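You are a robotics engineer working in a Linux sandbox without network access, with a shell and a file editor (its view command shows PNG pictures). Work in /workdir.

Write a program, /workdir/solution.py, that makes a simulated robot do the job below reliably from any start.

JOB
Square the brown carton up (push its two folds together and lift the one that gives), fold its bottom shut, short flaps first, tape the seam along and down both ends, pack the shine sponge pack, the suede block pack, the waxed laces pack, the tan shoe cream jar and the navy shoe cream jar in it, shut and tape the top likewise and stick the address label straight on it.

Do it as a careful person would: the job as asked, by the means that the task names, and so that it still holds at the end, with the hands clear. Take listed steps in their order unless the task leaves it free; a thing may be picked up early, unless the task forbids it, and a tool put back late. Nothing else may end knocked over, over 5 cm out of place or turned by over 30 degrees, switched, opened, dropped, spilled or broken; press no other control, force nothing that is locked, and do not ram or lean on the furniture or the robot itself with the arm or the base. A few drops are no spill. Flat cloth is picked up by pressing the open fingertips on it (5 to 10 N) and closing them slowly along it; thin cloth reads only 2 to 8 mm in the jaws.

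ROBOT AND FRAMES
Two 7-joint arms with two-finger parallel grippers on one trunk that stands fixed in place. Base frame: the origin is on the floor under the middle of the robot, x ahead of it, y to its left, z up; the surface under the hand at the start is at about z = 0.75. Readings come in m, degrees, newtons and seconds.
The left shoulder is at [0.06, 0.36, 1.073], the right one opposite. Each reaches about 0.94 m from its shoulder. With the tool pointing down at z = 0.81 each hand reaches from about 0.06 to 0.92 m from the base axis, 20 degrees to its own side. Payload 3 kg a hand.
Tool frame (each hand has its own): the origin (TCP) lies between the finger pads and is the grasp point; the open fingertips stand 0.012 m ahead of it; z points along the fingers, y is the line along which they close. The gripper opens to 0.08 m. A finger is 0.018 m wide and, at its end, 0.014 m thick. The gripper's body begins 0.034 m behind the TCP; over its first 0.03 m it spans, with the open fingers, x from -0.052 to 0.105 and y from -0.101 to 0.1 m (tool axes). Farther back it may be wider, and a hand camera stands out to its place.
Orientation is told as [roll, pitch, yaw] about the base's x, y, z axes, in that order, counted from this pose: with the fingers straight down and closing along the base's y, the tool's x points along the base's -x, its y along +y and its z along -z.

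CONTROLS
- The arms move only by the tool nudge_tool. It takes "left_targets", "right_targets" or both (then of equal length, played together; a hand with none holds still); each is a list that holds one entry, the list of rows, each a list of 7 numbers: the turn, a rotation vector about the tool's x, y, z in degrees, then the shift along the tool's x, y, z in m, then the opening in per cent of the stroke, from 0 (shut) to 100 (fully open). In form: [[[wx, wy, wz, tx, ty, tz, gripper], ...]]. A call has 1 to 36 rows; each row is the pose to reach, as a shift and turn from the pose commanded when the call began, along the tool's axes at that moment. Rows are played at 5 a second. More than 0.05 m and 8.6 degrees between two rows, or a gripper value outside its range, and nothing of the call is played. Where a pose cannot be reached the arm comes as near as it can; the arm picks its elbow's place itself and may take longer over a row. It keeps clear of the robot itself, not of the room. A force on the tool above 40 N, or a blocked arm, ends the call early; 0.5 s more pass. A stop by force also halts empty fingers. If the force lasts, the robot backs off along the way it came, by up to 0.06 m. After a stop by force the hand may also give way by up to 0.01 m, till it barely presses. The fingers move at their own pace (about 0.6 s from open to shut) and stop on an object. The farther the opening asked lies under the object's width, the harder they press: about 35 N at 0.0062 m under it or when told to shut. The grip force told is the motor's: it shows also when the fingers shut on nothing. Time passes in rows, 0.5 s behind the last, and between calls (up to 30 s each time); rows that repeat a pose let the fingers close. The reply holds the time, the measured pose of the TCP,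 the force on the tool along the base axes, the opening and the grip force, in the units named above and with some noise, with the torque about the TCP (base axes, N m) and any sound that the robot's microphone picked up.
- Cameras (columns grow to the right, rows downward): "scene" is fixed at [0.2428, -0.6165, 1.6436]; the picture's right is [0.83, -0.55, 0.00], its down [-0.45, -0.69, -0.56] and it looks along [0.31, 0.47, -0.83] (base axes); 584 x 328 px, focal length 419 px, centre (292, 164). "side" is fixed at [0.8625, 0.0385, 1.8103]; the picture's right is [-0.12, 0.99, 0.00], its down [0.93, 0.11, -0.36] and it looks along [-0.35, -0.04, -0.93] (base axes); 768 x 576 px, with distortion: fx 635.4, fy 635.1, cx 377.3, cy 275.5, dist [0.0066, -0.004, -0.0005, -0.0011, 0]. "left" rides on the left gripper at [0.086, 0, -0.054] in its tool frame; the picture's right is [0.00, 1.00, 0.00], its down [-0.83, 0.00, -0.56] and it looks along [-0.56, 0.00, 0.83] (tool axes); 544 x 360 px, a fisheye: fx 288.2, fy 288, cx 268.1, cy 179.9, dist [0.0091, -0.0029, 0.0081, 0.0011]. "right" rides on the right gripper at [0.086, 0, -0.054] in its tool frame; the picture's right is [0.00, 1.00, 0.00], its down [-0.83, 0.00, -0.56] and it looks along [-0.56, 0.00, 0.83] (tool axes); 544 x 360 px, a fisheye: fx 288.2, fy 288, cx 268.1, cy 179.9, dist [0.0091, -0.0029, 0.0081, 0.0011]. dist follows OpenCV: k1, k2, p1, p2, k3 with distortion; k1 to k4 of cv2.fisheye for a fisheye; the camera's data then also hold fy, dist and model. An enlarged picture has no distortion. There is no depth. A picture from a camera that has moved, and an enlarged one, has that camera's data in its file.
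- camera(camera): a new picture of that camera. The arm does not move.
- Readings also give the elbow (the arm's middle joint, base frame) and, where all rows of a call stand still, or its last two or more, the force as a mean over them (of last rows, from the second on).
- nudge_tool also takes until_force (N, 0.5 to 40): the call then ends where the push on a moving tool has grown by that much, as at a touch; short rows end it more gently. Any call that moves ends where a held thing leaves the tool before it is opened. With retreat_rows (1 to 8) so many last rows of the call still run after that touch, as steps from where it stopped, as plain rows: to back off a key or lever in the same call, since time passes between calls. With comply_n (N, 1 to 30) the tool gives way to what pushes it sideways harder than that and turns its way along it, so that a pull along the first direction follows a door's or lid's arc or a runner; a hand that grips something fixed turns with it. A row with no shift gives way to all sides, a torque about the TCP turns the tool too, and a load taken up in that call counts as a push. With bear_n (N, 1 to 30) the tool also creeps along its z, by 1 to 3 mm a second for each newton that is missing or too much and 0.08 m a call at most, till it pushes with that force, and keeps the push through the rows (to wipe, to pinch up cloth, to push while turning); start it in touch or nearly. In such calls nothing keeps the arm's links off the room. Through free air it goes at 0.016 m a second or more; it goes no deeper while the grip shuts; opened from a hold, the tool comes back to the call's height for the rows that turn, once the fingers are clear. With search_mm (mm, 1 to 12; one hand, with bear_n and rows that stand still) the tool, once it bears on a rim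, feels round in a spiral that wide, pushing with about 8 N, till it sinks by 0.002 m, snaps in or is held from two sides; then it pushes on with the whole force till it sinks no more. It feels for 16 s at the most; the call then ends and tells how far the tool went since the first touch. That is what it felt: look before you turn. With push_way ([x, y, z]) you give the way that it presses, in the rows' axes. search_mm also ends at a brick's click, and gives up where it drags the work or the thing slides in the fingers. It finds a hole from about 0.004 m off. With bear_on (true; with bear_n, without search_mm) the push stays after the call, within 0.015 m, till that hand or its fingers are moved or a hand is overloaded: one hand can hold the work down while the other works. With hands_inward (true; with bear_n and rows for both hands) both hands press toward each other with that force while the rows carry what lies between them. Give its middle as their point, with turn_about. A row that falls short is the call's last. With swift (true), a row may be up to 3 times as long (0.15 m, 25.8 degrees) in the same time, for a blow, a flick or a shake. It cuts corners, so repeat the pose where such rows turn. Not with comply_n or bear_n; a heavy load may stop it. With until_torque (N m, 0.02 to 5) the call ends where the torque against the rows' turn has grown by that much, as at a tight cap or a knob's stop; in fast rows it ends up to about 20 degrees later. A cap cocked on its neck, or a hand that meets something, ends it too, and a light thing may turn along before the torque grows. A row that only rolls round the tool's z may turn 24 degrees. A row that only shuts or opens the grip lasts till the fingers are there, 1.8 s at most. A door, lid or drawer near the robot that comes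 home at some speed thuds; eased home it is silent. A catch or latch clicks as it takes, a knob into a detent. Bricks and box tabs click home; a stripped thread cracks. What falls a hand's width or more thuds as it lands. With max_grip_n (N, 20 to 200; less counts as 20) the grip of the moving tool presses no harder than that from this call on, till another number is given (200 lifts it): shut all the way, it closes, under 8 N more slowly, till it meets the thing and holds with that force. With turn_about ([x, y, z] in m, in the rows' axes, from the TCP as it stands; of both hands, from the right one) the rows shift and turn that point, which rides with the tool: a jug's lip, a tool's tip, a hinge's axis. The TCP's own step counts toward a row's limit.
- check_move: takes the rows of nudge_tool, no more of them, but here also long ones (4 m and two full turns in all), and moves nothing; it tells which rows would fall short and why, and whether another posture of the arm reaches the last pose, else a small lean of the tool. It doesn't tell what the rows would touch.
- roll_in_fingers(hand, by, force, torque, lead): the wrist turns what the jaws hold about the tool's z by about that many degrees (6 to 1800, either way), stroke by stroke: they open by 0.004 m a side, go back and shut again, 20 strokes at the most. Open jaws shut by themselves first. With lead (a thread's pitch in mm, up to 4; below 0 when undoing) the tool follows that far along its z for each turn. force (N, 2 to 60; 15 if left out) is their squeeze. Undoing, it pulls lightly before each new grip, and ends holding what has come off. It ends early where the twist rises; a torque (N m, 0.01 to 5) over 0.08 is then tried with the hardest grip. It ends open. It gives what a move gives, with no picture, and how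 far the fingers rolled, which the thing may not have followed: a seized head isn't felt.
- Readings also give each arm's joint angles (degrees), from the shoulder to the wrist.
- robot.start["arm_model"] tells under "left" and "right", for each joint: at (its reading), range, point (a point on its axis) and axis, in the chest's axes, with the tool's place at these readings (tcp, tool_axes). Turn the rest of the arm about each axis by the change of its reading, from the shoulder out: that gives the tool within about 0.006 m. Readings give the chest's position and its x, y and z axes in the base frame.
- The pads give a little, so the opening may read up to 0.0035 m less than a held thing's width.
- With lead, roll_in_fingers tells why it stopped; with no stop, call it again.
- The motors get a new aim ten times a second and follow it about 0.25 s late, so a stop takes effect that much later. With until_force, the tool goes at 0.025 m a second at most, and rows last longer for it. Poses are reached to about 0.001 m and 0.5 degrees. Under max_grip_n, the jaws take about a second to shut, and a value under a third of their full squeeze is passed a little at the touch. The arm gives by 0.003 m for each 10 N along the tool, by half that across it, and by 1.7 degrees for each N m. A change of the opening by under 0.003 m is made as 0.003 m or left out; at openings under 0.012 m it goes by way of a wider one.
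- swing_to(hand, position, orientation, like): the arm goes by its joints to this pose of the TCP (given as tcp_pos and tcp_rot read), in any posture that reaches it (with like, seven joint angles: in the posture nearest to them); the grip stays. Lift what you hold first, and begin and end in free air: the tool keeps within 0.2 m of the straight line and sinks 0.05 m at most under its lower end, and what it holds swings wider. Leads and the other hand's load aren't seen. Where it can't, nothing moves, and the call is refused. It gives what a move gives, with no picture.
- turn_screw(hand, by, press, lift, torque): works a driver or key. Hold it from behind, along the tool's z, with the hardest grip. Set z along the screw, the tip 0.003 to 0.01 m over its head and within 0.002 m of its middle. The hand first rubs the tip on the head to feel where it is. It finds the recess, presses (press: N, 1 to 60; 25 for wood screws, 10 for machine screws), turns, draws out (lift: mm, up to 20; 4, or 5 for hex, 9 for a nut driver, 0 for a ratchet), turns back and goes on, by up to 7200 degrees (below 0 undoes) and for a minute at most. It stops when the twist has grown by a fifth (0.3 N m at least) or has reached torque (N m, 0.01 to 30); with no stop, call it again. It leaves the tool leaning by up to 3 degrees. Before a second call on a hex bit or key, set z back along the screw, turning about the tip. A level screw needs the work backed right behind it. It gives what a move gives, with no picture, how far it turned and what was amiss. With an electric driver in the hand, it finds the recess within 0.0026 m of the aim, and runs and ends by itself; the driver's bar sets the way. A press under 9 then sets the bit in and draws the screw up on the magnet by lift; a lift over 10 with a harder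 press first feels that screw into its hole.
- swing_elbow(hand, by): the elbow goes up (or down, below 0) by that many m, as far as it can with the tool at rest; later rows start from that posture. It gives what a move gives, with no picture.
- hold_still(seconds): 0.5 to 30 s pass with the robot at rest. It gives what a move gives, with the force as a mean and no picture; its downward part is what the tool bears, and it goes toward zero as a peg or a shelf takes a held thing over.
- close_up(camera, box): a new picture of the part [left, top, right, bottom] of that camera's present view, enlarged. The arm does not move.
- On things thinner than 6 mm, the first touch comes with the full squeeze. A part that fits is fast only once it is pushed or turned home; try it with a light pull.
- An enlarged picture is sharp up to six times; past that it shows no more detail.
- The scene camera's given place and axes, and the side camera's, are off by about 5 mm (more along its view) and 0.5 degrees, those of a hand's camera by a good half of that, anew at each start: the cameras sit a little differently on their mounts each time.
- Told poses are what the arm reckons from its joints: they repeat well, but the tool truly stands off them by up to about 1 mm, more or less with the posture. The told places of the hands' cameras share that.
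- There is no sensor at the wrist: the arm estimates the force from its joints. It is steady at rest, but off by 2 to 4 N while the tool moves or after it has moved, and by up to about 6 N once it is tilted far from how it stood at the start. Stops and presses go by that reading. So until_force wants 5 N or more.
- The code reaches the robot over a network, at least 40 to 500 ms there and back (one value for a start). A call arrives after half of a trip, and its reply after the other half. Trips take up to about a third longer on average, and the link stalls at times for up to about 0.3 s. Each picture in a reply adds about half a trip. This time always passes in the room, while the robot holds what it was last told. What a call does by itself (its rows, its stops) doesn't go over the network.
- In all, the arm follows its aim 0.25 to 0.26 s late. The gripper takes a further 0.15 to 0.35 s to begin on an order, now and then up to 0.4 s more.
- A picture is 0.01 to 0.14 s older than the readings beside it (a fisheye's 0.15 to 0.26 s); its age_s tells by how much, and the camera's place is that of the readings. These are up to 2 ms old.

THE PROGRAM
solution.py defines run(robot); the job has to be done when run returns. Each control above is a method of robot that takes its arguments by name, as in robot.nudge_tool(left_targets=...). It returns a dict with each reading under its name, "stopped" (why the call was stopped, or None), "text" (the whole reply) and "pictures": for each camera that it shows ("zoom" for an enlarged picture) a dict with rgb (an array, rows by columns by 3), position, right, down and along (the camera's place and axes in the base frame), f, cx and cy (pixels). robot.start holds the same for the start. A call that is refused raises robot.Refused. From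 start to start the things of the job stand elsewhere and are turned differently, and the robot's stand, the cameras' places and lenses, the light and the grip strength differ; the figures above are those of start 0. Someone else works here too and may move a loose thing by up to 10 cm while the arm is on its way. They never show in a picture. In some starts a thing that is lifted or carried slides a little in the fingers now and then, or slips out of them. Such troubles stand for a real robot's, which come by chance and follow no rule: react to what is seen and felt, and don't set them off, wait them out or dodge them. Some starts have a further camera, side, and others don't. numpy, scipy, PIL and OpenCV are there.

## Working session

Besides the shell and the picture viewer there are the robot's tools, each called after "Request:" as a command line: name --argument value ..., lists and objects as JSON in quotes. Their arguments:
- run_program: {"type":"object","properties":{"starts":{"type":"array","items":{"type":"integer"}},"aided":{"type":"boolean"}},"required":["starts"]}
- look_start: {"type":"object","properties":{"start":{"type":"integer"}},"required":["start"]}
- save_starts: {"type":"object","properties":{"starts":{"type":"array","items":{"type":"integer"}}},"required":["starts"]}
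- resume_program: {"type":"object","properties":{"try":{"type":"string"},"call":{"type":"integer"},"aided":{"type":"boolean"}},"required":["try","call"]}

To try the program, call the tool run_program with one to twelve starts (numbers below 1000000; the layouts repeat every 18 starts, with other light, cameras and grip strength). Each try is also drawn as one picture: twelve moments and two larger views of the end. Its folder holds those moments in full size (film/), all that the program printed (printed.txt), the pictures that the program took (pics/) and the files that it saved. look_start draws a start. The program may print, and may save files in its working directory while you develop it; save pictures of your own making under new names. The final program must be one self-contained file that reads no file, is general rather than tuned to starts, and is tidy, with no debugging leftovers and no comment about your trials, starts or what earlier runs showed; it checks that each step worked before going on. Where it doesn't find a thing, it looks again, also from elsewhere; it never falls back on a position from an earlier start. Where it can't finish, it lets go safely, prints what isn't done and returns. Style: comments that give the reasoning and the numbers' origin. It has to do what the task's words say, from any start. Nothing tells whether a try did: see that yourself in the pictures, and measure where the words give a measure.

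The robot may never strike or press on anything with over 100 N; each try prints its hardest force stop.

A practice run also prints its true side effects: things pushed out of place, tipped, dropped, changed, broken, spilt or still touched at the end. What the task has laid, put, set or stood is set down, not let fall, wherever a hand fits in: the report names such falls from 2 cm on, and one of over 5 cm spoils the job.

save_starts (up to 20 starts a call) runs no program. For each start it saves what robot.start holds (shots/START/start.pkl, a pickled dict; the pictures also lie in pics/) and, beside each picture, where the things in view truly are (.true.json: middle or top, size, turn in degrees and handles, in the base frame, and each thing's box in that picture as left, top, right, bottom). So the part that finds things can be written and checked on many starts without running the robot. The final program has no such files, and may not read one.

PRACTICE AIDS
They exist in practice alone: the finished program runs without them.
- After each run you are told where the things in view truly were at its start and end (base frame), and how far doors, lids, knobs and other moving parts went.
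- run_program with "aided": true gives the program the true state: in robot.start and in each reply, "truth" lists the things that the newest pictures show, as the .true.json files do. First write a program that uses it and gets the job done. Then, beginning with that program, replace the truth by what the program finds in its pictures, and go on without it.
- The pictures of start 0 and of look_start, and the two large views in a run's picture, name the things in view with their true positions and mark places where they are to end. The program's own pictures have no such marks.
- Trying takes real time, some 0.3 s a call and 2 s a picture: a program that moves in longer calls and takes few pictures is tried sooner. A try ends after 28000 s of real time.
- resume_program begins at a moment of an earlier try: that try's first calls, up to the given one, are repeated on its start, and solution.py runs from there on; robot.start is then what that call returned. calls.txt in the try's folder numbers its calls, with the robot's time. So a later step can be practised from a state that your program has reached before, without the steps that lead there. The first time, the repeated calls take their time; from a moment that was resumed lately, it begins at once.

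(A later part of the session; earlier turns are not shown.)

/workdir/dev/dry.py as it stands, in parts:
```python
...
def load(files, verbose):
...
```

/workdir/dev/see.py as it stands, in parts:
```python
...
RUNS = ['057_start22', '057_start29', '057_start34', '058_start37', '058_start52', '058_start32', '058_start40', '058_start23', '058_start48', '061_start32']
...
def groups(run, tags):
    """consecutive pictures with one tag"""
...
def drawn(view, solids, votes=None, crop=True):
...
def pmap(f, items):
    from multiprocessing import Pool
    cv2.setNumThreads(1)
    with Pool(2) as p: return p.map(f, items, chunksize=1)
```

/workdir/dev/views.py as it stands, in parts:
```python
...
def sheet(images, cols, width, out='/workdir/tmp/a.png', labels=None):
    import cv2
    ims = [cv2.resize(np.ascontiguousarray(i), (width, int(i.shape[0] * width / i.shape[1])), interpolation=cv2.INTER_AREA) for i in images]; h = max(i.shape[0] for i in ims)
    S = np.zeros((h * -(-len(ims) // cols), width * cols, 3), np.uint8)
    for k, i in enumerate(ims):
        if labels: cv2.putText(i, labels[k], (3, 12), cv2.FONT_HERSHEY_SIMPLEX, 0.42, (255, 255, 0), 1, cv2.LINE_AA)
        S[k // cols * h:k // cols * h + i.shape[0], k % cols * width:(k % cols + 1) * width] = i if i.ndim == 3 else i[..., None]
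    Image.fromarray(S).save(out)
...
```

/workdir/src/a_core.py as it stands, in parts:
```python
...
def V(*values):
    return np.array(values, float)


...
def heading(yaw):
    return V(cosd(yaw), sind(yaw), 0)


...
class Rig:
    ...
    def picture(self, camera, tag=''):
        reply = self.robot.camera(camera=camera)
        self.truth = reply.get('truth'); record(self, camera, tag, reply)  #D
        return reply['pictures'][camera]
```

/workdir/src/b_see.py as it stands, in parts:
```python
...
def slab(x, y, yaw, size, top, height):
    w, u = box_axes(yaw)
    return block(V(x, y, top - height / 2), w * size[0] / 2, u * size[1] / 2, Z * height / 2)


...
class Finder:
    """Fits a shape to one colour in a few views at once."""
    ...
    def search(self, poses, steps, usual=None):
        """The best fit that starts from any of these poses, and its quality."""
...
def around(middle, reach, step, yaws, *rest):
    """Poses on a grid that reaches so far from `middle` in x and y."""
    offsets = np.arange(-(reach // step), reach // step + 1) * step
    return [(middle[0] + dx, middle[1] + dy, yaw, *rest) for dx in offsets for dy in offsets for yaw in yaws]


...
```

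```bash
cd /workdir; cat src/m3.py src/dbg.py src/t_truth.py dev/b.sh dev/see.py dev/views.py dev/logs.sh
```

```text
STAGES = 'open stand square fold shift tape flip splay pack fold2 tape2 label'.split()
def brief(T, keys=('carton',)):
    out = []
    for n, t in T.items():
        if any(k in n for k in keys) and 'leaflet' not in n and 'inside' not in n:
            n = n.replace('brown carton ', '').replace('brown carton', 'C').replace(' flap', '').replace('bottom', 'bot')
            out.append(f"{n}={t['now']:.0f}" if 'now' in t else f"{n}@{t.get('centre', t.get('top'))} y{t.get('yaw')} t{t.get('tilt')}".replace(', ', ','))
    return '; '.join(out)
def main(b, DRY=None):
    import os
    todo = STAGES[STAGES.index(FROM):STAGES.index(UPTO) + 1] if not DRY else os.environ.get('S', ' '.join(STAGES)).split()
    def stage(n):
        if n in todo: log(f'=== {n} begins after call {b.robot.n}')
        return n in todo
    def ignore(*names):
        if DRY: b.robot.ignore = set(names)
    def seen(c, top, tag, need='brown carton'):
        if not DRY: KNOWN.clear()
        watch(b, c, top, tag)
        if DRY: return DRY
        for cam in ('side', 'scene'):
            if need not in KNOWN:
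                try: b.picture(cam, 'extra')
                except b.robot.Refused: pass
        log(f'[{b.robot.n}] {tag}:', brief(KNOWN)); return dict(KNOWN)
    def theta(T): return ([t['now'] if 'back' not in n else 180 - t['now'] for n, t in T.items() if n.endswith('wall')] + [90])[0]
    def box(c, yaw, top, tag, th=90):
        T = seen(c, top, tag)
        if DRY: return c, yaw, th
        th = theta(T); F = V(*T['brown carton']['centre']); yaw = wrap(T['brown carton']['yaw'] + 65, 180) + 25; w, u = box_axes(yaw); s = 1 if F[2] > 0.85 else -1
        c1 = at(F + s * HALF_W * (w * sind(th) - u * cosd(th)), 0); log('   box', c1.round(4), yaw, th, 'Fz', F[2], 'off', (c1 - at(c, 0)).round(4))
        return c1, yaw, th
    def gun(h2, gy):
        aim(b, 'right', at(h2 + V(0.06, -0.04, 0), 0.8), 180, 30, 0.3); b.picture('right', 'gun')
        if DRY: return h2, gy
        t = KNOWN['red tape gun']; log('   gun', t['handles'][0], t['yaw']); return V(*t['handles'][0]), t['yaw']
    park(b, 'right'); park(b, 'left')
    if DRY and os.environ.get('S'): pass
    elif 'open' in todo:
        overview(b); T = DRY or dict({t['name']: t for t in b.robot.start.get('truth') or []}, **KNOWN)
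        survey(b, true_flat(T)[0] if DRY or 'brown carton' not in T else at(V(*T['brown carton']['centre']) - heading(T['brown carton']['yaw'] + 180) * 0.085, TABLE))
    else:
        for cam in ('left', 'right', 'scene'): b.picture(cam, 'extra')
    T = DRY or {t['name']: t for t in b.robot.start.get('truth') or []}
    if not DRY: T.update(KNOWN)
    handle, gyaw, right, left = true_scene(T)
    near = min(handle[0] - 0.09, T['order board']['centre'][0] - 0.1125)
    work = V(max(0.58, near + 0.075), np.clip(-0.045, right + 0.195, left - 0.16), 0); psi = K['psi']
    mid = V(work[0], (left + right) / 2, 0); fill = V(work[0], min(left - K['py'], mid[1] + 0.02), 0); log('work', work, 'mid', mid, 'handle', handle)
    def flat(T):
        if DRY or 'brown carton' not in T: return true_flat(T)
        t = T['brown carton']; yaw = t['yaw'] + 90
        return at(V(*t['centre']) - heading(yaw + 90) * 0.085, TABLE), yaw
    if stage('open'):
        c, yaw = flat(T); slack = left - right - FLAT_LEN
        to = V(handle[0] - 0.04, right + FLAT_LEN / 2 + max(0.003, (slack - 0.034) / 2), TABLE)
        c, yaw = flat(seen(c, TABLE, 'flat'))
        for attempt in range(3):
            slide_flat(b, c, yaw, to); c, yaw = flat(seen(to, TABLE, 'slid'))
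            if DRY: c, yaw = to, 0
            log('to', to, 'is', c, yaw)
            if norm(c - to) < 0.012 and abs(yaw) < 2.5: break
        x = max(c[0], 0.6 + K['kx'] * ramp(-mid[1], 0, 0.12))
        open_tube(b, c[0], c[1] + FLAT_LEN / 2, x)
    if stage('stand'):
        T2 = seen(V(max(0.6, handle[0] - 0.04), mid[1] - 0.07, 0), 0.89, 'open')
        th, F = (44, V(x, to[1] - 0.035, 0.752)) if DRY else (theta(T2), V(*T2['brown carton']['centre']))
        edge = F + V(-0.1355, -0.17 * cosd(th) + 0.055, 0.17 * sind(th) + 0.004)
        park(b, 'left'); stand_up(b, edge, mid + V(0.065, 0, 0))
    if stage('square'):
        c, yaw, th = box(mid, 0, 1.022, 'stood', 55); square_up(b, c, yaw, th, mid, work, psi, TABLE + 0.245)
    if stage('fold'):
        c, yaw, th = box(work, psi, 1.022, 'squared'); fold_short(b, c, yaw, TOP_DOWN)
        c, yaw, th = box(work, psi, 1.022, 'short'); fold_long(b, c, yaw, TOP_DOWN)
    h2 = handle + heading(gyaw + 90) * 0.028
    def taping(top, name):
        c, yaw, th = box(work, psi, top + 0.06, name + '0'); park(b, 'left'); h3, gy = gun(h2, gyaw); ignore('handle', 'gun')
        take_gun(b, h3, gy); route = gun_route(h3, gy, c, yaw, top); b.go(right=route); show(b, 'route')
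        tape(b, c, yaw, top); put_gun(b, route); ignore(); c, yaw, _ = box(c, yaw, top, name + '1'); w, u = box_axes(yaw)
        aim(b, 'right', at(c - u * 0.1, top - 0.02), yaw - K['taz'], 48, 0.27); b.picture('right', name + ' end')
        aim(b, 'left', at(c + u * 0.1, top - 0.02), yaw + 75, 48, 0.27); b.picture('left', name + ' end')
        return c, yaw
    if stage('shift'):
        park(b, 'left'); ignore('handle', 'gun'); shift_gun(b, *gun(handle, gyaw), 0.028); ignore()
    if DRY:
        for n in ('gun', 'handle'): c_, h_, y_ = b.robot.O[n]; b.robot.O[n] = (c_ + h2 - handle, h_, y_)
    c, yaw = work, psi
    if stage('tape'): c, yaw = taping(TOP_DOWN, 'tape')
    if stage('flip'):
        if 'tape' not in todo: c, yaw, th = box(work, psi, TOP_DOWN, 'tape1')
        turn_shut_box(b, c, yaw, fill, TOP_DOWN)
        c, yaw, th = box(fill, 0, TOP_DOWN, 'turned'); flip(b, c, yaw)
        
    if stage('splay'):
        c, yaw, th = box(fill, 0, 0.937, 'flipped'); splay(b, c, yaw, TOP_UP)
    if stage('pack'):
        c, yaw, th = box(fill, 0, 0.937, 'splayed'); park(b, 'right')
        for n, cy, *rest in GOODS:
            aim(b, 'left', V(*T[n]['centre']), 180, 30, 0.27); b.picture('left', 'item')
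            if not DRY: T.update(KNOWN); log('   ', brief({n: T[n]}, (n,)))
            if DRY: b.robot.ignore |= {n.split()[0]}
            pack(b, c, yaw, V(*T[n]['centre']), cy + (wrap(T[n]['yaw'] + 90 * ('sponge' in n), 180) - 90 * ('sponge' in n) if 'pack' in n else 0), *rest, 'jar' in n)
    if stage('fold2'):
        c, yaw, th = box(fill, 0, 0.937, 'packed'); log(DRY or brief(KNOWN, ('pack', 'jar'))); square_up(b, c, yaw, 90, fill, work, psi, TOP_UP + 0.06, 90)
        c, yaw, th = box(work, psi, 0.937, 'yawed'); log(DRY or brief(KNOWN, ('pack', 'jar'))); fold_short(b, c, yaw, TOP_UP)
        c, yaw, th = box(work, psi, 0.937, 'short2'); fold_long(b, c, yaw, TOP_UP, True)
    if stage('tape2'): c, yaw = taping(TOP_UP, 'top')
    if stage('label'):
        if 'tape2' not in todo: c, yaw, th = box(work, psi, TOP_UP, 'top1')
        park(b, 'left'); aim(b, 'right', V(*T['address label']['centre']), 180, 30, 0.27); b.picture('right', 'label')
        if not DRY: T.update(KNOWN)
        ignore('feeder'); take_label(b, V(*T['address label']['centre']), T['address label']['yaw'] + 90); ignore(); lay_label(b, c, yaw, TOP_UP)
        c, yaw, th = box(c, yaw, TOP_UP, 'laid'); park(b, 'left')
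        press_label(b, at(c + heading(yaw) * K['lw'] if DRY else KNOWN['address label']['centre'], TOP_UP), yaw)
        box(c, yaw, TOP_UP, 'end'); log(DRY or brief(KNOWN, ('address',)))
    log('=== end after call', b.robot.n)
def dry(b, T):
    import os
    K.update(eval(os.environ.get('K', '{}'))); main(b, T)
from PIL import Image
LOG = open('log.txt', 'w')
def log(*a): print(*a, file=LOG, flush=True)
def swivel_of(b, h):
    q = np.radians(b.last[h + '_joint angles']) * JOINT_SIGN[h]
    R3 = Rz(q[0]) @ Ry(q[1]) @ Rz(q[2]); e = R3 @ UPPER_ARM; d = unit(e + R3 @ Ry(q[3]) @ FOREARM)
    up = unit(Z - d * d[2]); return math.degrees(math.atan2(e @ (-SIDE[h] * np.cross(d, up)), e @ up))
def show(b, tag='', hands=None):
    L = b.last; s = f"[{b.robot.n}] {tag} t={L.get('time')} {(L.get('stopped') or '')[:90]}"
    for h in hands or getattr(b, 'moved', HANDS):
        s += '\n    ' + ' '.join(str(x).replace(' ', '') for x in (h[0], [round(v, 3) for v in L[h + '_tcp_pos']], [round(v) for v in L[h + '_tcp_rot']], 'F', [round(v) for v in L[h + '_ft_force']], 'T', [round(v, 1) for v in L[h + '_torque']], 'w', L[h + '_grip_width'], 'q', [round(v) for v in L[h + '_joint angles']], 'sw', round(swivel_of(b, h))))
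    log(s)
import json
VIEWS = open('views.json', 'w'); KNOWN = {}
def record(b, camera, tag, reply):
    KNOWN.update({t['name']: t for t in reply.get('truth') or []})
    print(json.dumps(dict(n=b.robot.n, camera=camera, tag=tag, truth=reply.get('truth'), state={k: v for k, v in b.last.items() if k.split('_')[0] in HANDS}), default=lambda a: np.asarray(a).tolist()), file=VIEWS, flush=True)
def save(P, name): Image.fromarray(P['rgb'] if isinstance(P, dict) else P).save(name + '.png')
class Counted:
    def __init__(s, r): s._r = r; s.n = CALL0; s.start = r.start; s.Refused = r.Refused
    def __getattr__(s, k):
        f = getattr(s._r, k)
        def call(**kw):
            s.n += 1; return f(**kw)
        return call
def truth(b, cams=('side',), name=None, keys=('carton',)):
    T = {}
    for c in cams:
        try: P = b.picture(c)
        except b.robot.Refused: P = b.picture('scene')
        if name: save(P, name + ('' if c == cams[0] else '_' + c))
        T.update({t['name']: t for t in b.truth or []})
    out = []
    for n, t in T.items():
        if any(k in n for k in keys) and 'leaflet' not in n:
            n = n.replace('brown carton ', '').replace('brown carton', 'C').replace(' flap', '').replace('bottom', 'bot')
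            out.append(f"{n}={t['now']:.0f}" if 'now' in t else f"{n}@{t.get('centre', t.get('top'))} y{t.get('yaw')} t{t.get('tilt')}".replace(', ', ','))
    log(f'[{b.robot.n}] truth:', '; '.join(out))
    return T
def zoom_at(b, cam, X0, size, name):
    P = b.picture(cam); d = X0 - P['position']; c = d @ P['along']
    u, v = P['cx'] + P['f'] * (d @ P['right']) / c, P['cy'] + P['f'] * (d @ P['down']) / c; r = size * P['f'] / c / 2
    H, W = P['rgb'].shape[:2]
    save(b.robot.close_up(camera=cam, box=[int(x) for x in (max(0, u - r), max(0, v - r * 0.75), min(W, u + r), min(H, v + r * 0.75))])['pictures']['zoom'], name)
def run(robot):
    b = Rig(Counted(robot))
    try: main(b)
    except (Failed, robot.Refused) as e:
        log('ABORT', repr(e)); print('ABORT', e); truth(b, ('side', 'scene'), 'abort')
def true_flat(T):
    t = T['brown carton inside']; yaw = t['yaw'] + 90
    return at(V(*t['top']) + heading(yaw) * 0.0445 - heading(yaw + 90) * 0.085, TABLE), yaw
def true_scene(T):
    L = T['address label']; yaw = L['yaw'] + 90; f, e = heading(yaw), heading(yaw + 90)
    gb = V(*L['centre']) + 0.0752 * f + 0.0719 * e
    handle = V(*L['centre']) - 0.019 * f + 0.14 * e
    O = T['order board']; y2 = O['yaw'] + 90
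    x = handle[0] - 0.04
    right = max((gb + 0.14 * e + f * s)[1] for s in (-0.17, x + 0.135 - gb[0]))
    left = (V(*O['centre']) - 0.115 * heading(y2 + 90) + heading(y2) * (x - O['centre'][0]))[1]
    return handle, yaw, right, left
def true_tube(b, name=None):
    """lying: middle of the upper long flap's near edge"""
    T = truth(b, ('side', 'scene'), name)
    th = [t['now'] if 'back' not in n else 180 - t['now'] for n, t in T.items() if n.endswith('wall')][0]
    f = V(*T['brown carton']['centre']) if 'brown carton' in T else None
    return T, th, f
def true_box(b, name=None):
    """standing: middle, yaw of w, theta"""
    T = truth(b, ('side', 'scene'), name)
    th = ([t['now'] if 'back' not in n else 180 - t['now'] for n, t in T.items() if n.endswith('wall')] + [90])[0]
    F = V(*T['brown carton']['centre']); yaw = T['brown carton']['yaw'] + 90
    yaw = wrap(yaw - 25, 180) + 25; w, u = box_axes(yaw); s = 1 if F[2] > 0.85 else -1
    c = at(F + s * HALF_W * (w * sind(th) - u * cosd(th)), 0); log('   box', c.round(4), yaw, th, 'Fz', F[2])
    return c, yaw, th, T
def true_gun(b):
    T = truth(b, ('side', 'scene'), keys=('gun',)); t = T['red tape gun']
    return V(*t['handles'][0]), t['yaw']
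#!/bin/bash
# usage: b.sh main [from [upto [call0]]]
cd /workdir; cat src/a_core.py src/b_see.py src/c_job.py src/dbg.py src/t_truth.py src/$1.py > solution.py 2>/dev/null; echo "FROM, UPTO, CALL0 = '${2:-open}', '${3:-label}', ${4:-0}" >> solution.py; python3 -m py_compile solution.py && echo built $@
"""Offline harness for the perception."""
import sys, os, pickle, time; sys.path.insert(0, '/workdir/dev')
import views as VW
for f in ('a_core', 'b_see'): exec(compile(open(f'/workdir/src/{f}.py').read(), f, 'exec'))
RUNS = ['057_start22', '057_start29', '057_start34', '058_start37', '058_start52', '058_start32', '058_start40', '058_start23', '058_start48', '061_start32']
def hiding(P):
    S = P.get('state'); h = P['camera']
    if not S:
        A = np.column_stack([P['right'], P['down'], P['along']]); C = np.column_stack([Y, V(-cosd(34), 0, -sind(34)), V(-sind(34), 0, cosd(34))]); R = A @ C.T
        return hand_solids(P['position'] - R @ V(0.086, 0, -0.054), R, 0.08)[:3]
    out = []
    for k in HANDS:
        s = hand_solids(V(*S[k + '_tcp_pos']), Rotation.from_euler('xyz', S[k + '_tcp_rot'], degrees=True).as_matrix() @ DOWN, S[k + '_grip_width'])
        out += s[:3] if k == h else s
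    return out
def lenses(run):
    base = {'061_start32': '058_start32'}.get(run, run); f = f'/workdir/tmp/lens_{base}.pkl'
    Ps = VW.load('/workdir/runs/' + base, ('overview', 'survey', 'flat')); L = {}
    old = pickle.load(open(f, 'rb')) if os.path.exists(f) else {}
    for h in HANDS:
        mine = [P for P in Ps if P['camera'] == h]; L[h] = Lens(mine[0])
        if h in old: L[h].mount = old[h]
        else:
            T = {}; [T.update(P['T']) for P in Ps]
            n = L[h].calibrate(mine, T['address label']['centre'][0] - 0.14); print(run, h, n, np.degrees(L[h].mount[:3]).round(2), (L[h].mount[3:] * 1000).round(1), L[h].cast.round(2))
    pickle.dump({h: L[h].mount for h in HANDS}, open(f, 'wb')); return L
def groups(run, tags):
    """consecutive pictures with one tag"""
    L = lenses(run); out = []; last = None; known = {}
    for P in VW.load('/workdir/runs/' + run):
        known = dict(known, **P['T'])
        if P['camera'] not in HANDS: continue
        if P['tag'] in tags:
            v = View(P, L[P['camera']], hiding(P))
            if last and last[0] == P['tag'] and P['n'] - last[1] <= 2: out[-1][1].append(v); out[-1][2] = known
            else: out.append([P['tag'], [v], known])
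        last = (P['tag'], P['n'])
    return out
def drawn(view, solids, votes=None, crop=True):
    im = np.dstack([view.lens.flatten(view.picture['rgb'][..., k]) for k in range(3)]).clip(0, 255)
    if votes is not None:
        v = votes[0] / (view.lens.weight + 1e-6); im = im * 0.6 + np.dstack([np.clip(-v, 0, 1) * 25, np.clip(v, 0, 1) * 110, (votes[1] == 0) * 70])
    im = np.ascontiguousarray(im.clip(0, 255).astype(np.uint8)); m = view.cover(solids)
    cv2.drawContours(im, cv2.findContours(m, cv2.RETR_LIST, cv2.CHAIN_APPROX_NONE)[0], -1, (255, 0, 255), 1)
    if crop and m.any():
        x, y, w, h = cv2.boundingRect(m); r = int(max(w, h) * 0.62) + 8; im = cv2.getRectSubPix(im, (2 * r, 2 * r), (x + w / 2, y + h / 2))
    return im
def true_box(T):
    th = ([t['now'] if 'back' not in n else 180 - t['now'] for n, t in T.items() if n.endswith('wall')] + [90])[0]
    F = V(*T['brown carton']['centre']); yaw = wrap(T['brown carton']['yaw'] + 65, 180) + 25; w, u = box_axes(yaw); s = 1 if F[2] > 0.85 else -1
    return at(F + s * HALF_W * (w * sind(th) - u * cosd(th)), 0), yaw, th, s
def pmap(f, items):
    from multiprocessing import Pool
    cv2.setNumThreads(1)
    with Pool(2) as p: return p.map(f, items, chunksize=1)
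import json, glob, sys, numpy as np
from PIL import Image
def load(run, tags=None):
    files = sorted(glob.glob(f'{run}/pics/*.png'), key=lambda f: int(f.split('/')[-1].split('_')[0])); V = [json.loads(l) for l in open(f'{run}/views.json')]
    files = files[len(files) - len(V):]; out = []
    for v, f in zip(V, files):
        assert f.endswith(v['camera'] + '.png'), (f, v['camera'])
        if tags and v['tag'] not in tags: continue
        P = json.load(open(f[:-4] + '.json'))
        for k in ('position', 'right', 'down', 'along', 'dist'):
            if k in P: P[k] = np.array(P[k], float)
        P['rgb'] = np.array(Image.open(f).convert('RGB')); P.update(v); P['file'] = f; P['T'] = {t['name']: t for t in v['truth'] or []}; out.append(P)
    return out
def sheet(images, cols, width, out='/workdir/tmp/a.png', labels=None):
    import cv2
    ims = [cv2.resize(np.ascontiguousarray(i), (width, int(i.shape[0] * width / i.shape[1])), interpolation=cv2.INTER_AREA) for i in images]; h = max(i.shape[0] for i in ims)
    S = np.zeros((h * -(-len(ims) // cols), width * cols, 3), np.uint8)
    for k, i in enumerate(ims):
        if labels: cv2.putText(i, labels[k], (3, 12), cv2.FONT_HERSHEY_SIMPLEX, 0.42, (255, 255, 0), 1, cv2.LINE_AA)
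        S[k // cols * h:k // cols * h + i.shape[0], k % cols * width:(k % cols + 1) * width] = i if i.ndim == 3 else i[..., None]
    Image.fromarray(S).save(out)
if __name__ == '__main__':
    V = load(sys.argv[1], sys.argv[4].split(',') if len(sys.argv) > 4 else None); V = [v for v in V if v['camera'] in ('left', 'right')]
    sheet([v['rgb'] for v in V], int(sys.argv[2]), int(sys.argv[3]), labels=[f"{v['n']} {v['camera'][0]} {v['tag']}" for v in V])
#!/bin/bash
# usage: logs.sh nruns [pic...]  : tails of the last n runs' logs, montage of the named pictures
cd /workdir; rm -f tmp/a.png; n=$1; shift; F=""
for R in $(ls -d runs/* | sort -V | tail -$n); do echo "== $R"; awk '/^    [lr] \[/{sub(/^ +/,""); printf " | %s", $0; next} {printf "\n%s", $0}' $R/log.txt | grep -E "${G:-.}" | sed -E "${Q:-s/ q \[[^]]*\] sw -?[0-9]+//g}; s/ t=[0-9.]+ //" | cut -c1-${W:-220} | tail -${N:-60}; for p in "$@"; do for q in $R/$p.png; do [ -f $q ] && F="$F $q"; done; done; done
echo; date +%T; [ -n "$F" ] && python3 dev/mont.py tmp/a.png ${C:-3} ${PW:-480} $F
```

View /workdir/start0/pics/000_side.png

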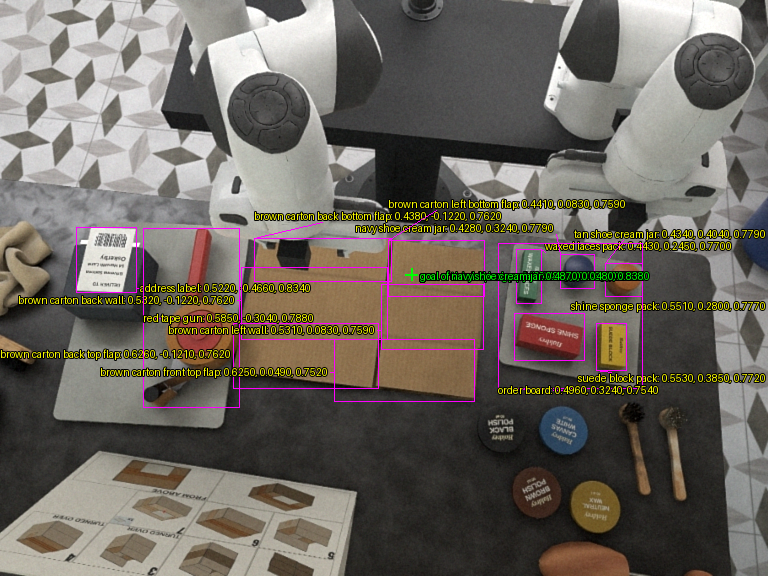

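```bash
cd /workdir; cat tmp/p2.py; python3 dev/views.py runs/057_start22 4 400 overview,survey,gun,label; ls runs | tail -12
```

```text
import sys; sys.path.insert(0, '/workdir/dev')
from see import *
from functools import partial
U, F_ = LID_UPTURNED, LID_FILLED
ST = {'stood': (U, (0, 0, 0, 0), 0), 'squared': (U, (0, 0, 0, 0), 0), 'short': (U, (0, 0, 88, 88), 1), 'tape0': (U, (52, 52, 88, 88), 1), 'tape1': (U, (90, 90, 90, 90), 1), 'turned': (U, (90,) * 4, 1),
      'flipped': (F_, (0, 0, 0, 0), 1), 'splayed': (F_, (-45, 0, 0, 0), 1), 'packed': (F_, (-45, 0, 0, 0), 1), 'yawed': (F_, (-45, 0, 0, 0), 1), 'short2': (F_, (-45, 0, 88, 88), 1), 'top0': (F_, (52, 52, 88, 88), 1), 'top1': (F_, (90,) * 4, 1), 'laid': (F_, (90,) * 4, 1), 'end': (F_, (90,) * 4, 1)}
def one(r):
    out = []; rng = np.random.default_rng(1)
    for tag, vs, T in groups(r, tuple(ST) + ('flat', 'slid', 'open')):
        t = time.time(); off = rng.uniform(-0.07, 0.07, 2)
        if tag in ST:
            lid, flaps, _ = ST[tag]; c, yaw, th, s = true_box(T)
            if r.startswith('057') and tag in ('splayed', 'packed', 'short2'): flaps = (-45, -45) + flaps[2:]
            F = Finder(vs, 'card', partial(standing_tube, lid)); sk = 55 if tag == 'stood' else 90
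            p, q = F.search(around(c[:2] + off, 0.12, 0.03, (yaw - 18, yaw + 2, yaw + 22), sk, *flaps), (0.015, 0.015, 6, 5 * (tag in ('stood', 'squared')), 0, 0, 0, 0))
            p = F.refine(p, (0.004, 0.004, 2, 3 * (tag in ('stood', 'squared')), 8, 8, 8, 8), V(np.nan, np.nan, np.nan, sk, *flaps), (4, 1, 1)); q = F.quality(p)
            tf = [next((t['now'] for n, t in T.items() if k in n and ('bottom' if lid == U else 'top') in n), np.nan) for k in (('front', 'back', 'right', 'left') if lid == U else ('back', 'front', 'right', 'left'))]
            e = np.r_[(p[:2] - c[:2]) * 1000, p[2] - yaw, p[3] - th, p[4:] - tf]
        else:
            if not any('brown carton' in v.picture['T'] for v in vs): continue
            th = ([t['now'] if 'back' not in n else 180 - t['now'] for n, t in T.items() if n.endswith('wall')])[0]; c = V(*T['brown carton']['centre']); yaw = T['brown carton']['yaw'] + 90
            F = Finder(vs, 'card', lying_tube); sk = 46 if tag == 'open' else 2
            p, q = F.search(around(c[:2] + off, 0.12, 0.04, (-20, 0, 20), sk), (0.02, 0.02, 6, 6 * (tag == 'open')))
            e = np.r_[(p[:2] - c[:2]) * 1000, p[2] - yaw, p[3] - th]
        out.append((tag, r, e, q, time.time() - t, [cv2.resize(drawn(v, F.shape(*p)), (260, 260), interpolation=cv2.INTER_AREA) for v in vs]))
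    return out
R = sum(pmap(one, RUNS), []); pickle.dump(R, open('/workdir/tmp/p2.pkl', 'wb'))
for tag in ('flat', 'slid', 'open') + tuple(ST):
    E = np.array([o[2] for o in R if o[0] == tag]); Q = [o[3] for o in R if o[0] == tag]
    if len(E): print(f'{tag:8s} n{len(E)} mean', np.nanmean(E, 0).round(1), 'max', np.nanmax(abs(E), 0).round(1), 'q', round(min(Q), 2), round(max(Q), 2), 't', round(np.mean([o[4] for o in R if o[0] == tag]), 1))
057_start22
057_start29
057_start34
058_start23
058_start32
058_start37
058_start40
058_start48
058_start52
059_start32
060_start32
061_start32
```

View /workdir/tmp/a.png

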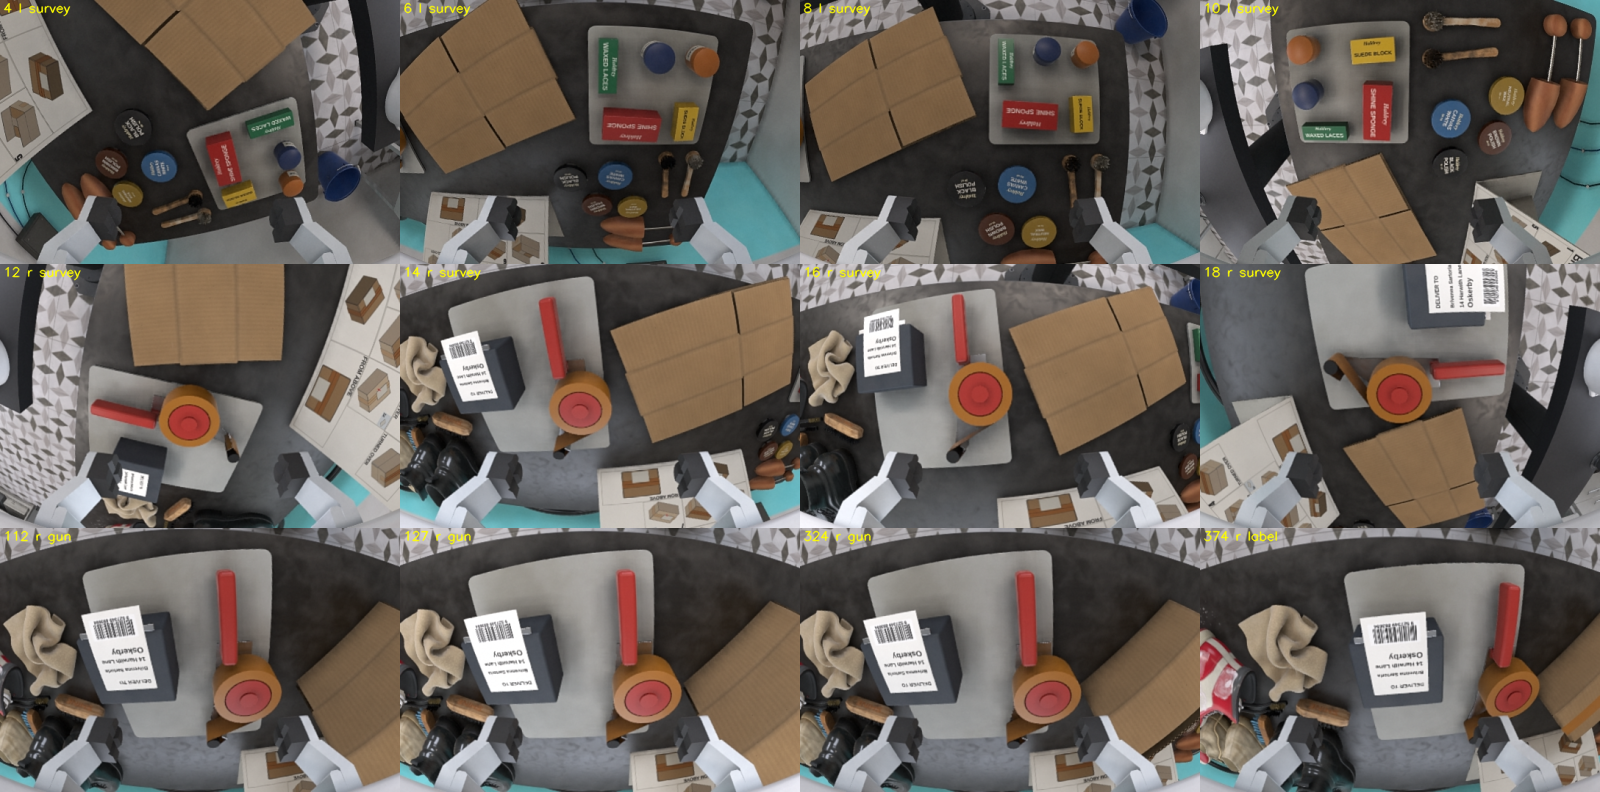

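```bash
cd /workdir; ls shots shots/0 shots/0/pics 2>/dev/null | head -40; python3 - <<'E'
import json,glob
for f in sorted(glob.glob('/workdir/shots/0/pics/*side*true.json')+glob.glob('/workdir/shots/0/*side*true.json')):
    T=json.load(open(f)); 
    for t in (T if isinstance(T,list) else T.get('things',T)): print(t)
E
ls runs/057_start22 runs/057_start22/film; cat runs/057_start22/printed.txt | head -30
```

```text
shots:
0
1
10
11
12
13
14
15
16
17
2
3
4
5
6
7
8
9

shots/0:
pics
start.pkl

shots/0/pics:
000_left.json
000_left.png
000_left.true.json
000_right.json
000_right.png
000_right.true.json
000_scene.json
000_scene.png
000_scene.true.json
000_side.json
000_side.png
000_side.true.json
{'name': 'brown carton', 'centre': [0.531, 0.048, 0.752], 'size': [0.24, 0.101, 0.004], 'yaw': -90.0, 'tilt': 0, 'foot_top_z': [0.75, 0.753]}
{'name': 'shine sponge pack', 'centre': [0.551, 0.28, 0.777], 'size': [0.1, 0.048, 0.036], 'yaw': -97.0, 'tilt': 0, 'foot_top_z': [0.759, 0.795], 'box': [514, 313, 584, 360]}
{'name': 'brown carton inside', 'top': [0.487, 0.048, 0.838], 'size': [0.228, 0.158], 'yaw': -90.0}
{'name': 'suede block pack', 'centre': [0.553, 0.385, 0.772], 'size': [0.07, 0.04, 0.026], 'yaw': -1.0, 'tilt': 0, 'foot_top_z': [0.759, 0.785], 'box': [596, 323, 626, 370]}
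{'name': 'waxed laces pack', 'centre': [0.443, 0.245, 0.77], 'size': [0.09, 0.03, 0.022], 'yaw': -4.0, 'tilt': 0, 'foot_top_z': [0.759, 0.781], 'box': [516, 249, 541, 303]}
{'name': 'tan shoe cream jar', 'centre': [0.434, 0.404, 0.779], 'size': [0.049, 0.049, 0.04], 'yaw': -94.0, 'tilt': 0, 'foot_top_z': [0.759, 0.799], 'box': [605, 263, 642, 296]}
{'name': 'navy shoe cream jar', 'centre': [0.428, 0.324, 0.779], 'size': [0.049, 0.049, 0.04], 'yaw': -94.0, 'tilt': 0, 'foot_top_z': [0.759, 0.799], 'box': [560, 254, 594, 288]}
{'name': 'address label', 'centre': [0.522, -0.466, 0.834], 'size': [0.076, 0.114, 0.0], 'yaw': -86.0, 'tilt': 0, 'foot_top_z': [0.833, 0.835], 'box': [76, 227, 136, 292]}
{'name': 'order board', 'centre': [0.496, 0.324, 0.754], 'size': [0.23, 0.225, 0.009], 'yaw': -94.0, 'tilt': 0, 'foot_top_z': [0.75, 0.759], 'box': [498, 243, 642, 388]}
{'name': 'brown carton back wall', 'centre': [0.532, -0.122, 0.762], 'moves': 'turns', 'axis': [-1.0, 0.0, 0.0], 'pivot': [0.532, -0.242, 0.76], 'now': 178.0, 'shut_open': [90.0, 0.0], 'box': [241, 267, 387, 339]}
{'name': 'brown carton back top flap', 'centre': [0.626, -0.121, 0.762], 'handles': [[0.66, -0.121, 0.762]], 'moves': 'turns', 'axis': [0.0, 1.0, 0.0], 'pivot': [0.582, -0.121, 0.762], 'now': 0.0, 'shut_open': [90.0, 0.0], 'box': [233, 323, 378, 388]}
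{'name': 'brown carton back bottom flap', 'centre': [0.438, -0.122, 0.762], 'handles': [[0.403, -0.161, 0.762]], 'moves': 'turns', 'axis': [0.0, -1.0, 0.0], 'pivot': [0.481, -0.122, 0.762], 'now': 0.0, 'shut_open': [90.0, 0.0], 'box': [254, 238, 391, 281]}
{'name': 'red tape gun', 'centre': [0.585, -0.304, 0.788], 'size': [0.307, 0.125, 0.058], 'yaw': 4.0, 'tilt': 0, 'foot_top_z': [0.759, 0.817], 'handles': [[0.493, -0.328, 0.788]], 'box': [143, 228, 239, 407]}
{'name': 'brown carton front top flap', 'centre': [0.625, 0.049, 0.752], 'handles': [[0.66, 0.049, 0.752]], 'moves': 'turns', 'axis': [0.0, -1.0, 0.0], 'pivot': [0.582, 0.048, 0.752], 'now': 0.0, 'shut_open': [90.0, 0.0], 'box': [334, 339, 474, 401]}
{'name': 'brown carton left bottom flap', 'centre': [0.441, 0.083, 0.759], 'handles': [[0.407, 0.056, 0.76]], 'moves': 'turns', 'axis': [0.0, -1.0, 0.03], 'pivot': [0.485, 0.083, 0.759], 'now': 0.0, 'shut_open': [90.0, 0.0], 'box': [388, 240, 484, 296]}
{'name': 'brown carton left wall', 'centre': [0.531, 0.083, 0.759], 'moves': 'turns', 'axis': [-1.0, 0.0, 0.0], 'pivot': [0.532, -0.002, 0.76], 'now': 2.0, 'shut_open': [90.0, 0.0], 'box': [381, 284, 483, 349]}
runs/057_start22:
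calls.txt
film
film.png
log.txt
pics
printed.txt
solution.py
views.json

runs/057_start22/film:
00_0s.png
01_42s.png
02_77s.png
03_105s.png
04_155s.png
05_225s.png
06_311s.png
07_437s.png
08_604s.png
09_709s.png
10_831s.png
11_951s.png
```

View /workdir/runs/057_start22/film.png

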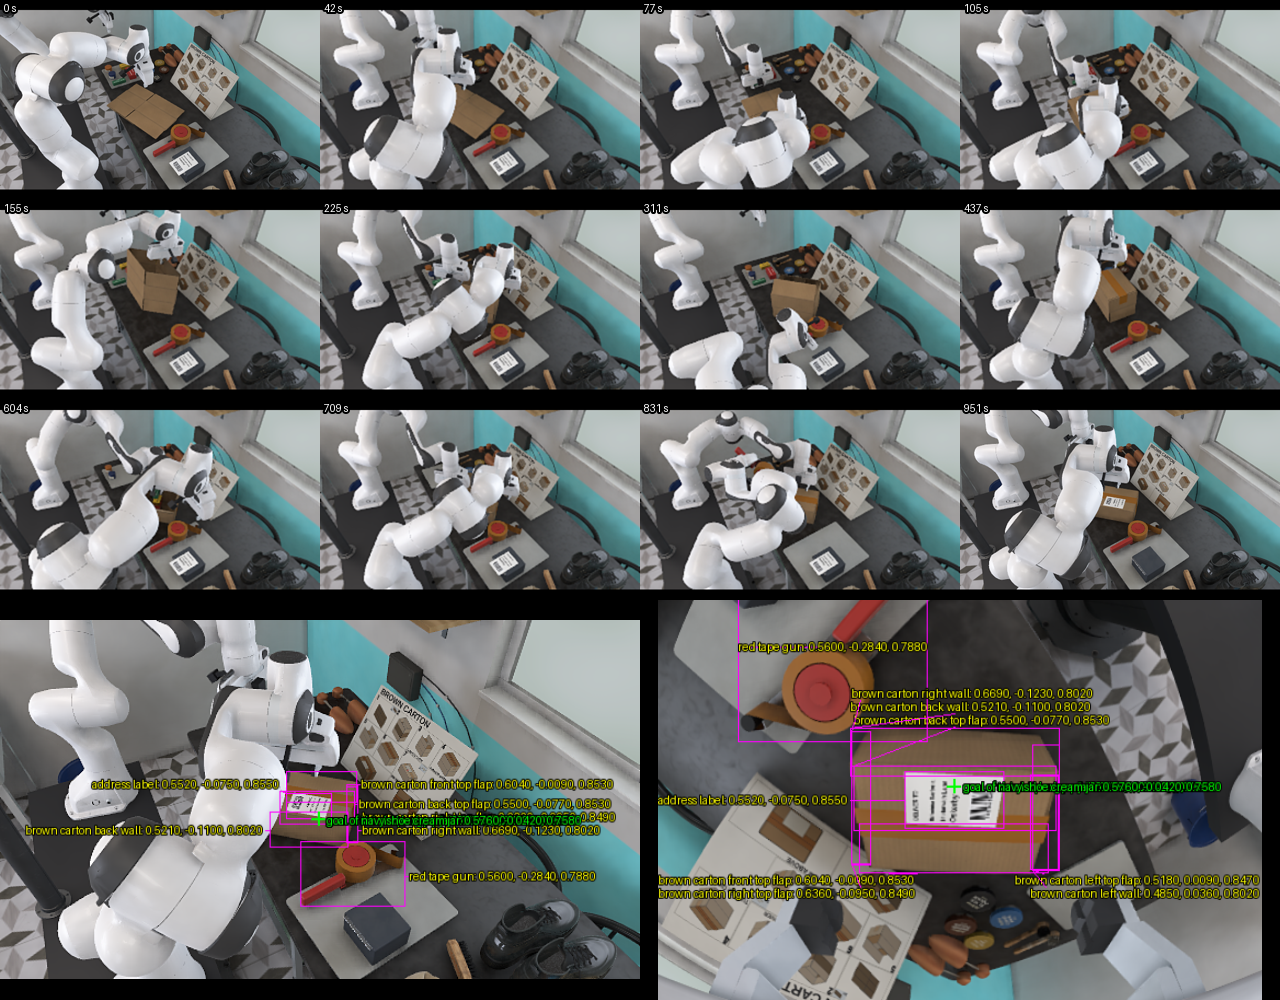

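```bash
cd /workdir; ls runs/00*/ runs/01*/ | grep -i -E "leaf|zoom|sheet" | head; ls pics | head; ls runs/002*/ runs/003*/ runs/002*/pics | head -60
```

```text
sheet_hand.png
sheet_hand_z.png
z_sheet.png
sheet0.png
sheet1.png
sheet2.png
sheet3.png
sheet_hand.png
runs/002_start0/:
calls.txt
film
film.png
gun_top.png
gun_top_z.png
gun_top_z2.png
label_hand.png
label_hand_z.png
pics
printed.txt
sheet_hand.png
sheet_hand_z.png
solution.py
z_gun.png
z_gun2.png
z_label.png
z_label2.png
z_sheet.png

runs/002_start0/pics:
000_left.json
000_left.png
000_right.json
000_right.png
000_scene.json
000_scene.png
000_side.json
000_side.png
001_zoom.json
001_zoom.png
002_zoom.json
002_zoom.png
003_zoom.json
003_zoom.png
004_zoom.json
004_zoom.png
005_zoom.json
005_zoom.png
009_right.json
009_right.png
010_zoom.json
010_zoom.png
012_right.json
012_right.png
013_zoom.json
013_zoom.png
014_zoom.json
014_zoom.png
017_right.json
017_right.png
018_zoom.json
018_zoom.png

runs/003_start0/:
calls.txt
film
film.png
fold_l.png
fold_l_z.png
```

View /workdir/runs/002_start0/sheet_hand_z.png

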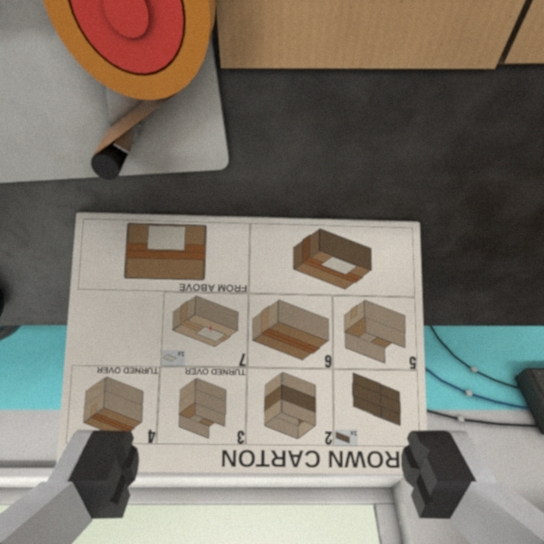

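```bash
cd /workdir; cat > tmp/p3.py <<'E'
import sys; sys.path.insert(0, '/workdir/dev')
from see import *
from functools import partial
exec(open('/workdir/src/t_truth.py').read())
def one(r):
    out = []; rng = np.random.default_rng(1)
    G = groups(r, ('survey',)); T = G[-1][2]; vs = sum([g[1] for g in G], [])
    import pickle
    st = int(r.split('start')[1]) % 18; T0 = {}
    for c in ('scene', 'left', 'right', 'side'):
        f = f'/workdir/shots/{st}/pics/000_{c}.true.json'
        if os.path.exists(f): T0.update({t['name']: t for t in __import__('json').load(open(f))})
    T = dict(T0, **T)
    L = T['address label']; yaw = L['yaw'] + 90; f, e = heading(yaw), heading(yaw + 90); gb = V(*L['centre']) + 0.0752 * f + 0.0719 * e
    O = T['order board']
    for name, h, c, yaw, size in (('gun', 'right', gb, yaw, (0.36, 0.28)), ('order', 'left', V(*O['centre']), O['yaw'] + 90, (0.225, 0.23))):
        t = time.time(); mine = [v for v in vs if v.picture['camera'] == h]
        F = Finder(mine, 'board', lambda x, y, yaw: [slab(x, y, yaw, size, BOARD_TOP, 0.001)])
        p, q = F.search(around(c[:2] + rng.uniform(-0.05, 0.05, 2), 0.08, 0.016, (-12, -6, 0, 6, 12)), (0.008, 0.008, 3))
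        out.append((name, r, np.r_[(p[:2] - c[:2]) * 1000, p[2] - yaw], q, time.time() - t, [cv2.resize(drawn(v, F.shape(*p), m), (260, 260), interpolation=cv2.INTER_AREA) for v, m in zip(mine, F.maps[1])]))
    return out
R = sum(pmap(one, RUNS[:-1]), [])
for o in sorted(R, key=lambda o: o[0]): print(o[0], o[1], o[2].round(1), round(o[3], 2), round(o[4], 1))
VW.sheet(sum([o[5] for o in R[:8]], []), 8, 200)
E
python3 tmp/p3.py
```

```text
multiprocessing.pool.RemoteTraceback: 
"""
Traceback (most recent call last):
  File "/workdir/tmp/p3.py", line 12, in one
    if os.path.exists(f): T0.update({t['name']: t for t in __import__('json').load(open(f))})
                                     ~^^^^^^^^
TypeError: string indices must be integers, not 'str'
"""

The above exception was the direct cause of the following exception:

Traceback (most recent call last):
  File "/workdir/tmp/p3.py", line 22, in <module>
    R = sum(pmap(one, RUNS[:-1]), [])
            ~~~~^^^^^^^^^^^^^^^^
  File "/workdir/dev/see.py", line 55, in pmap
    with Pool(2) as p: return p.map(f, items, chunksize=1)
                              ~~~~~^^^^^^^^^^^^^^^^^^^^^^^
TypeError: string indices must be integers, not 'str'
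```

View /workdir/tmp/a.png

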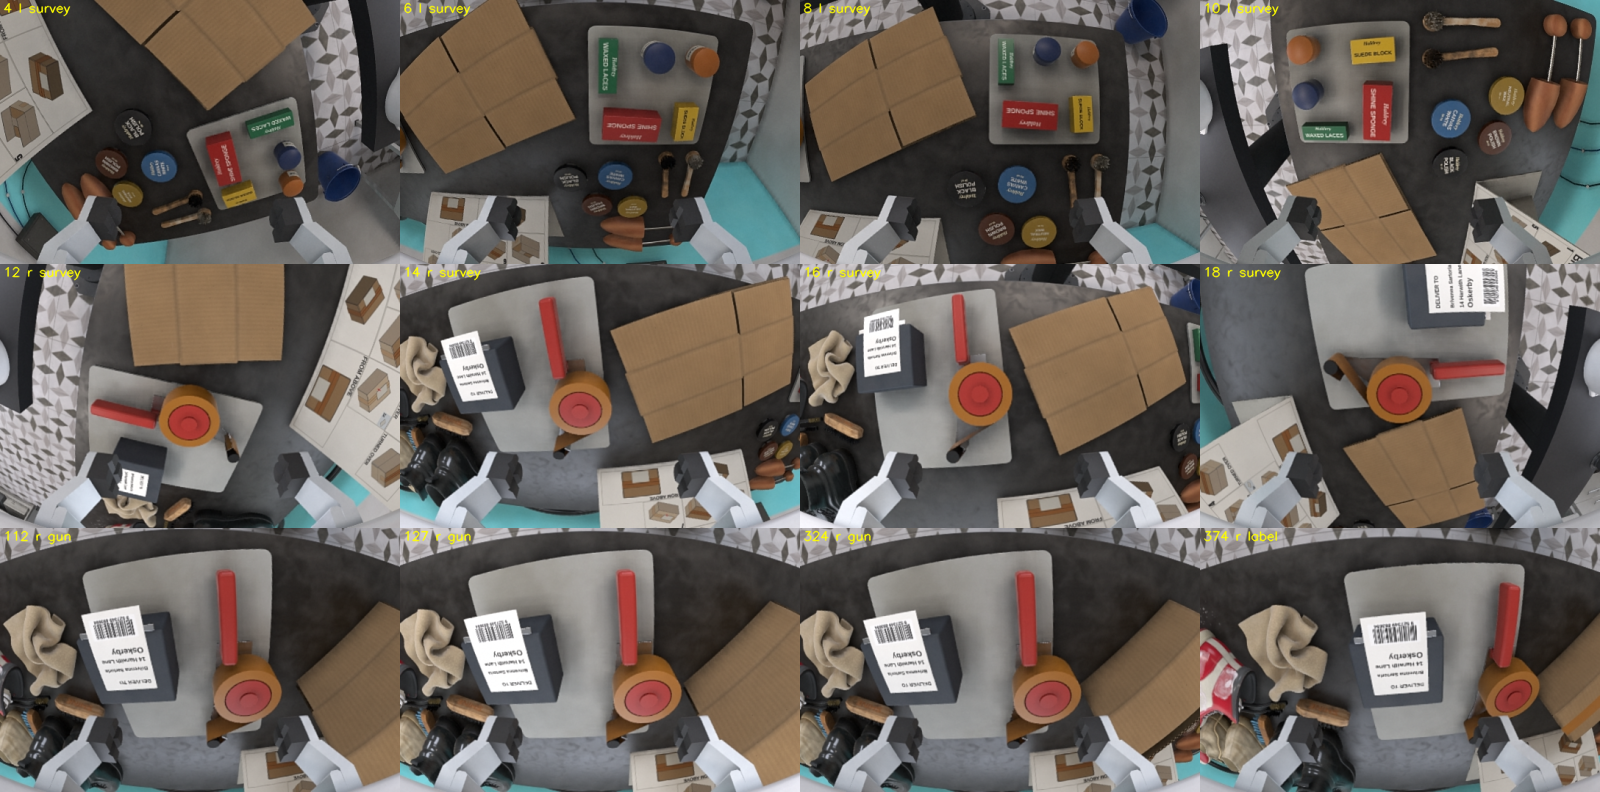

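```bash
cd /workdir; sed -i "s/__import__('json').load(open(f))})/__import__('json').load(open(f))['things']})/" tmp/p3.py; python3 tmp/p3.py
```

```text
gun 057_start22 [0.  0.3 0.1] 0.53 0.2
gun 057_start29 [-0.8 -1.5 -0.3] 0.6 0.2
gun 057_start34 [0.  1.5 1.1] 0.58 0.2
gun 058_start37 [ 0.2  0.4 -0.5] 0.53 0.3
gun 058_start52 [-2.   0.8  0.7] 0.49 0.2
gun 058_start32 [ 0.  -0.5  0.4] 0.52 0.2
gun 058_start40 [-0.8  0.  -0.2] 0.52 0.2
gun 058_start23 [ 0.3 -0.7 -0.2] 0.48 0.2
gun 058_start48 [-1.7  0.9  0.7] 0.48 0.2
order 057_start22 [-0.5 -0.7  0.1] 0.68 0.2
order 057_start29 [ 0.7 -0.2  0.5] 0.68 0.2
order 057_start34 [-1.4  0.3  0.2] 0.66 0.2
order 058_start37 [0.8 0.5 0.3] 0.7 0.2
order 058_start52 [ 0.  -0.4  0.3] 0.67 0.2
order 058_start32 [0.3 1.5 0.4] 0.42 0.2
order 058_start40 [ 0.8 -0.9  0. ] 0.66 0.2
order 058_start23 [-1.3 -0.8 -0.3] 0.69 0.2
order 058_start48 [ 1.8  0.4 -0.2] 0.64 0.3
```

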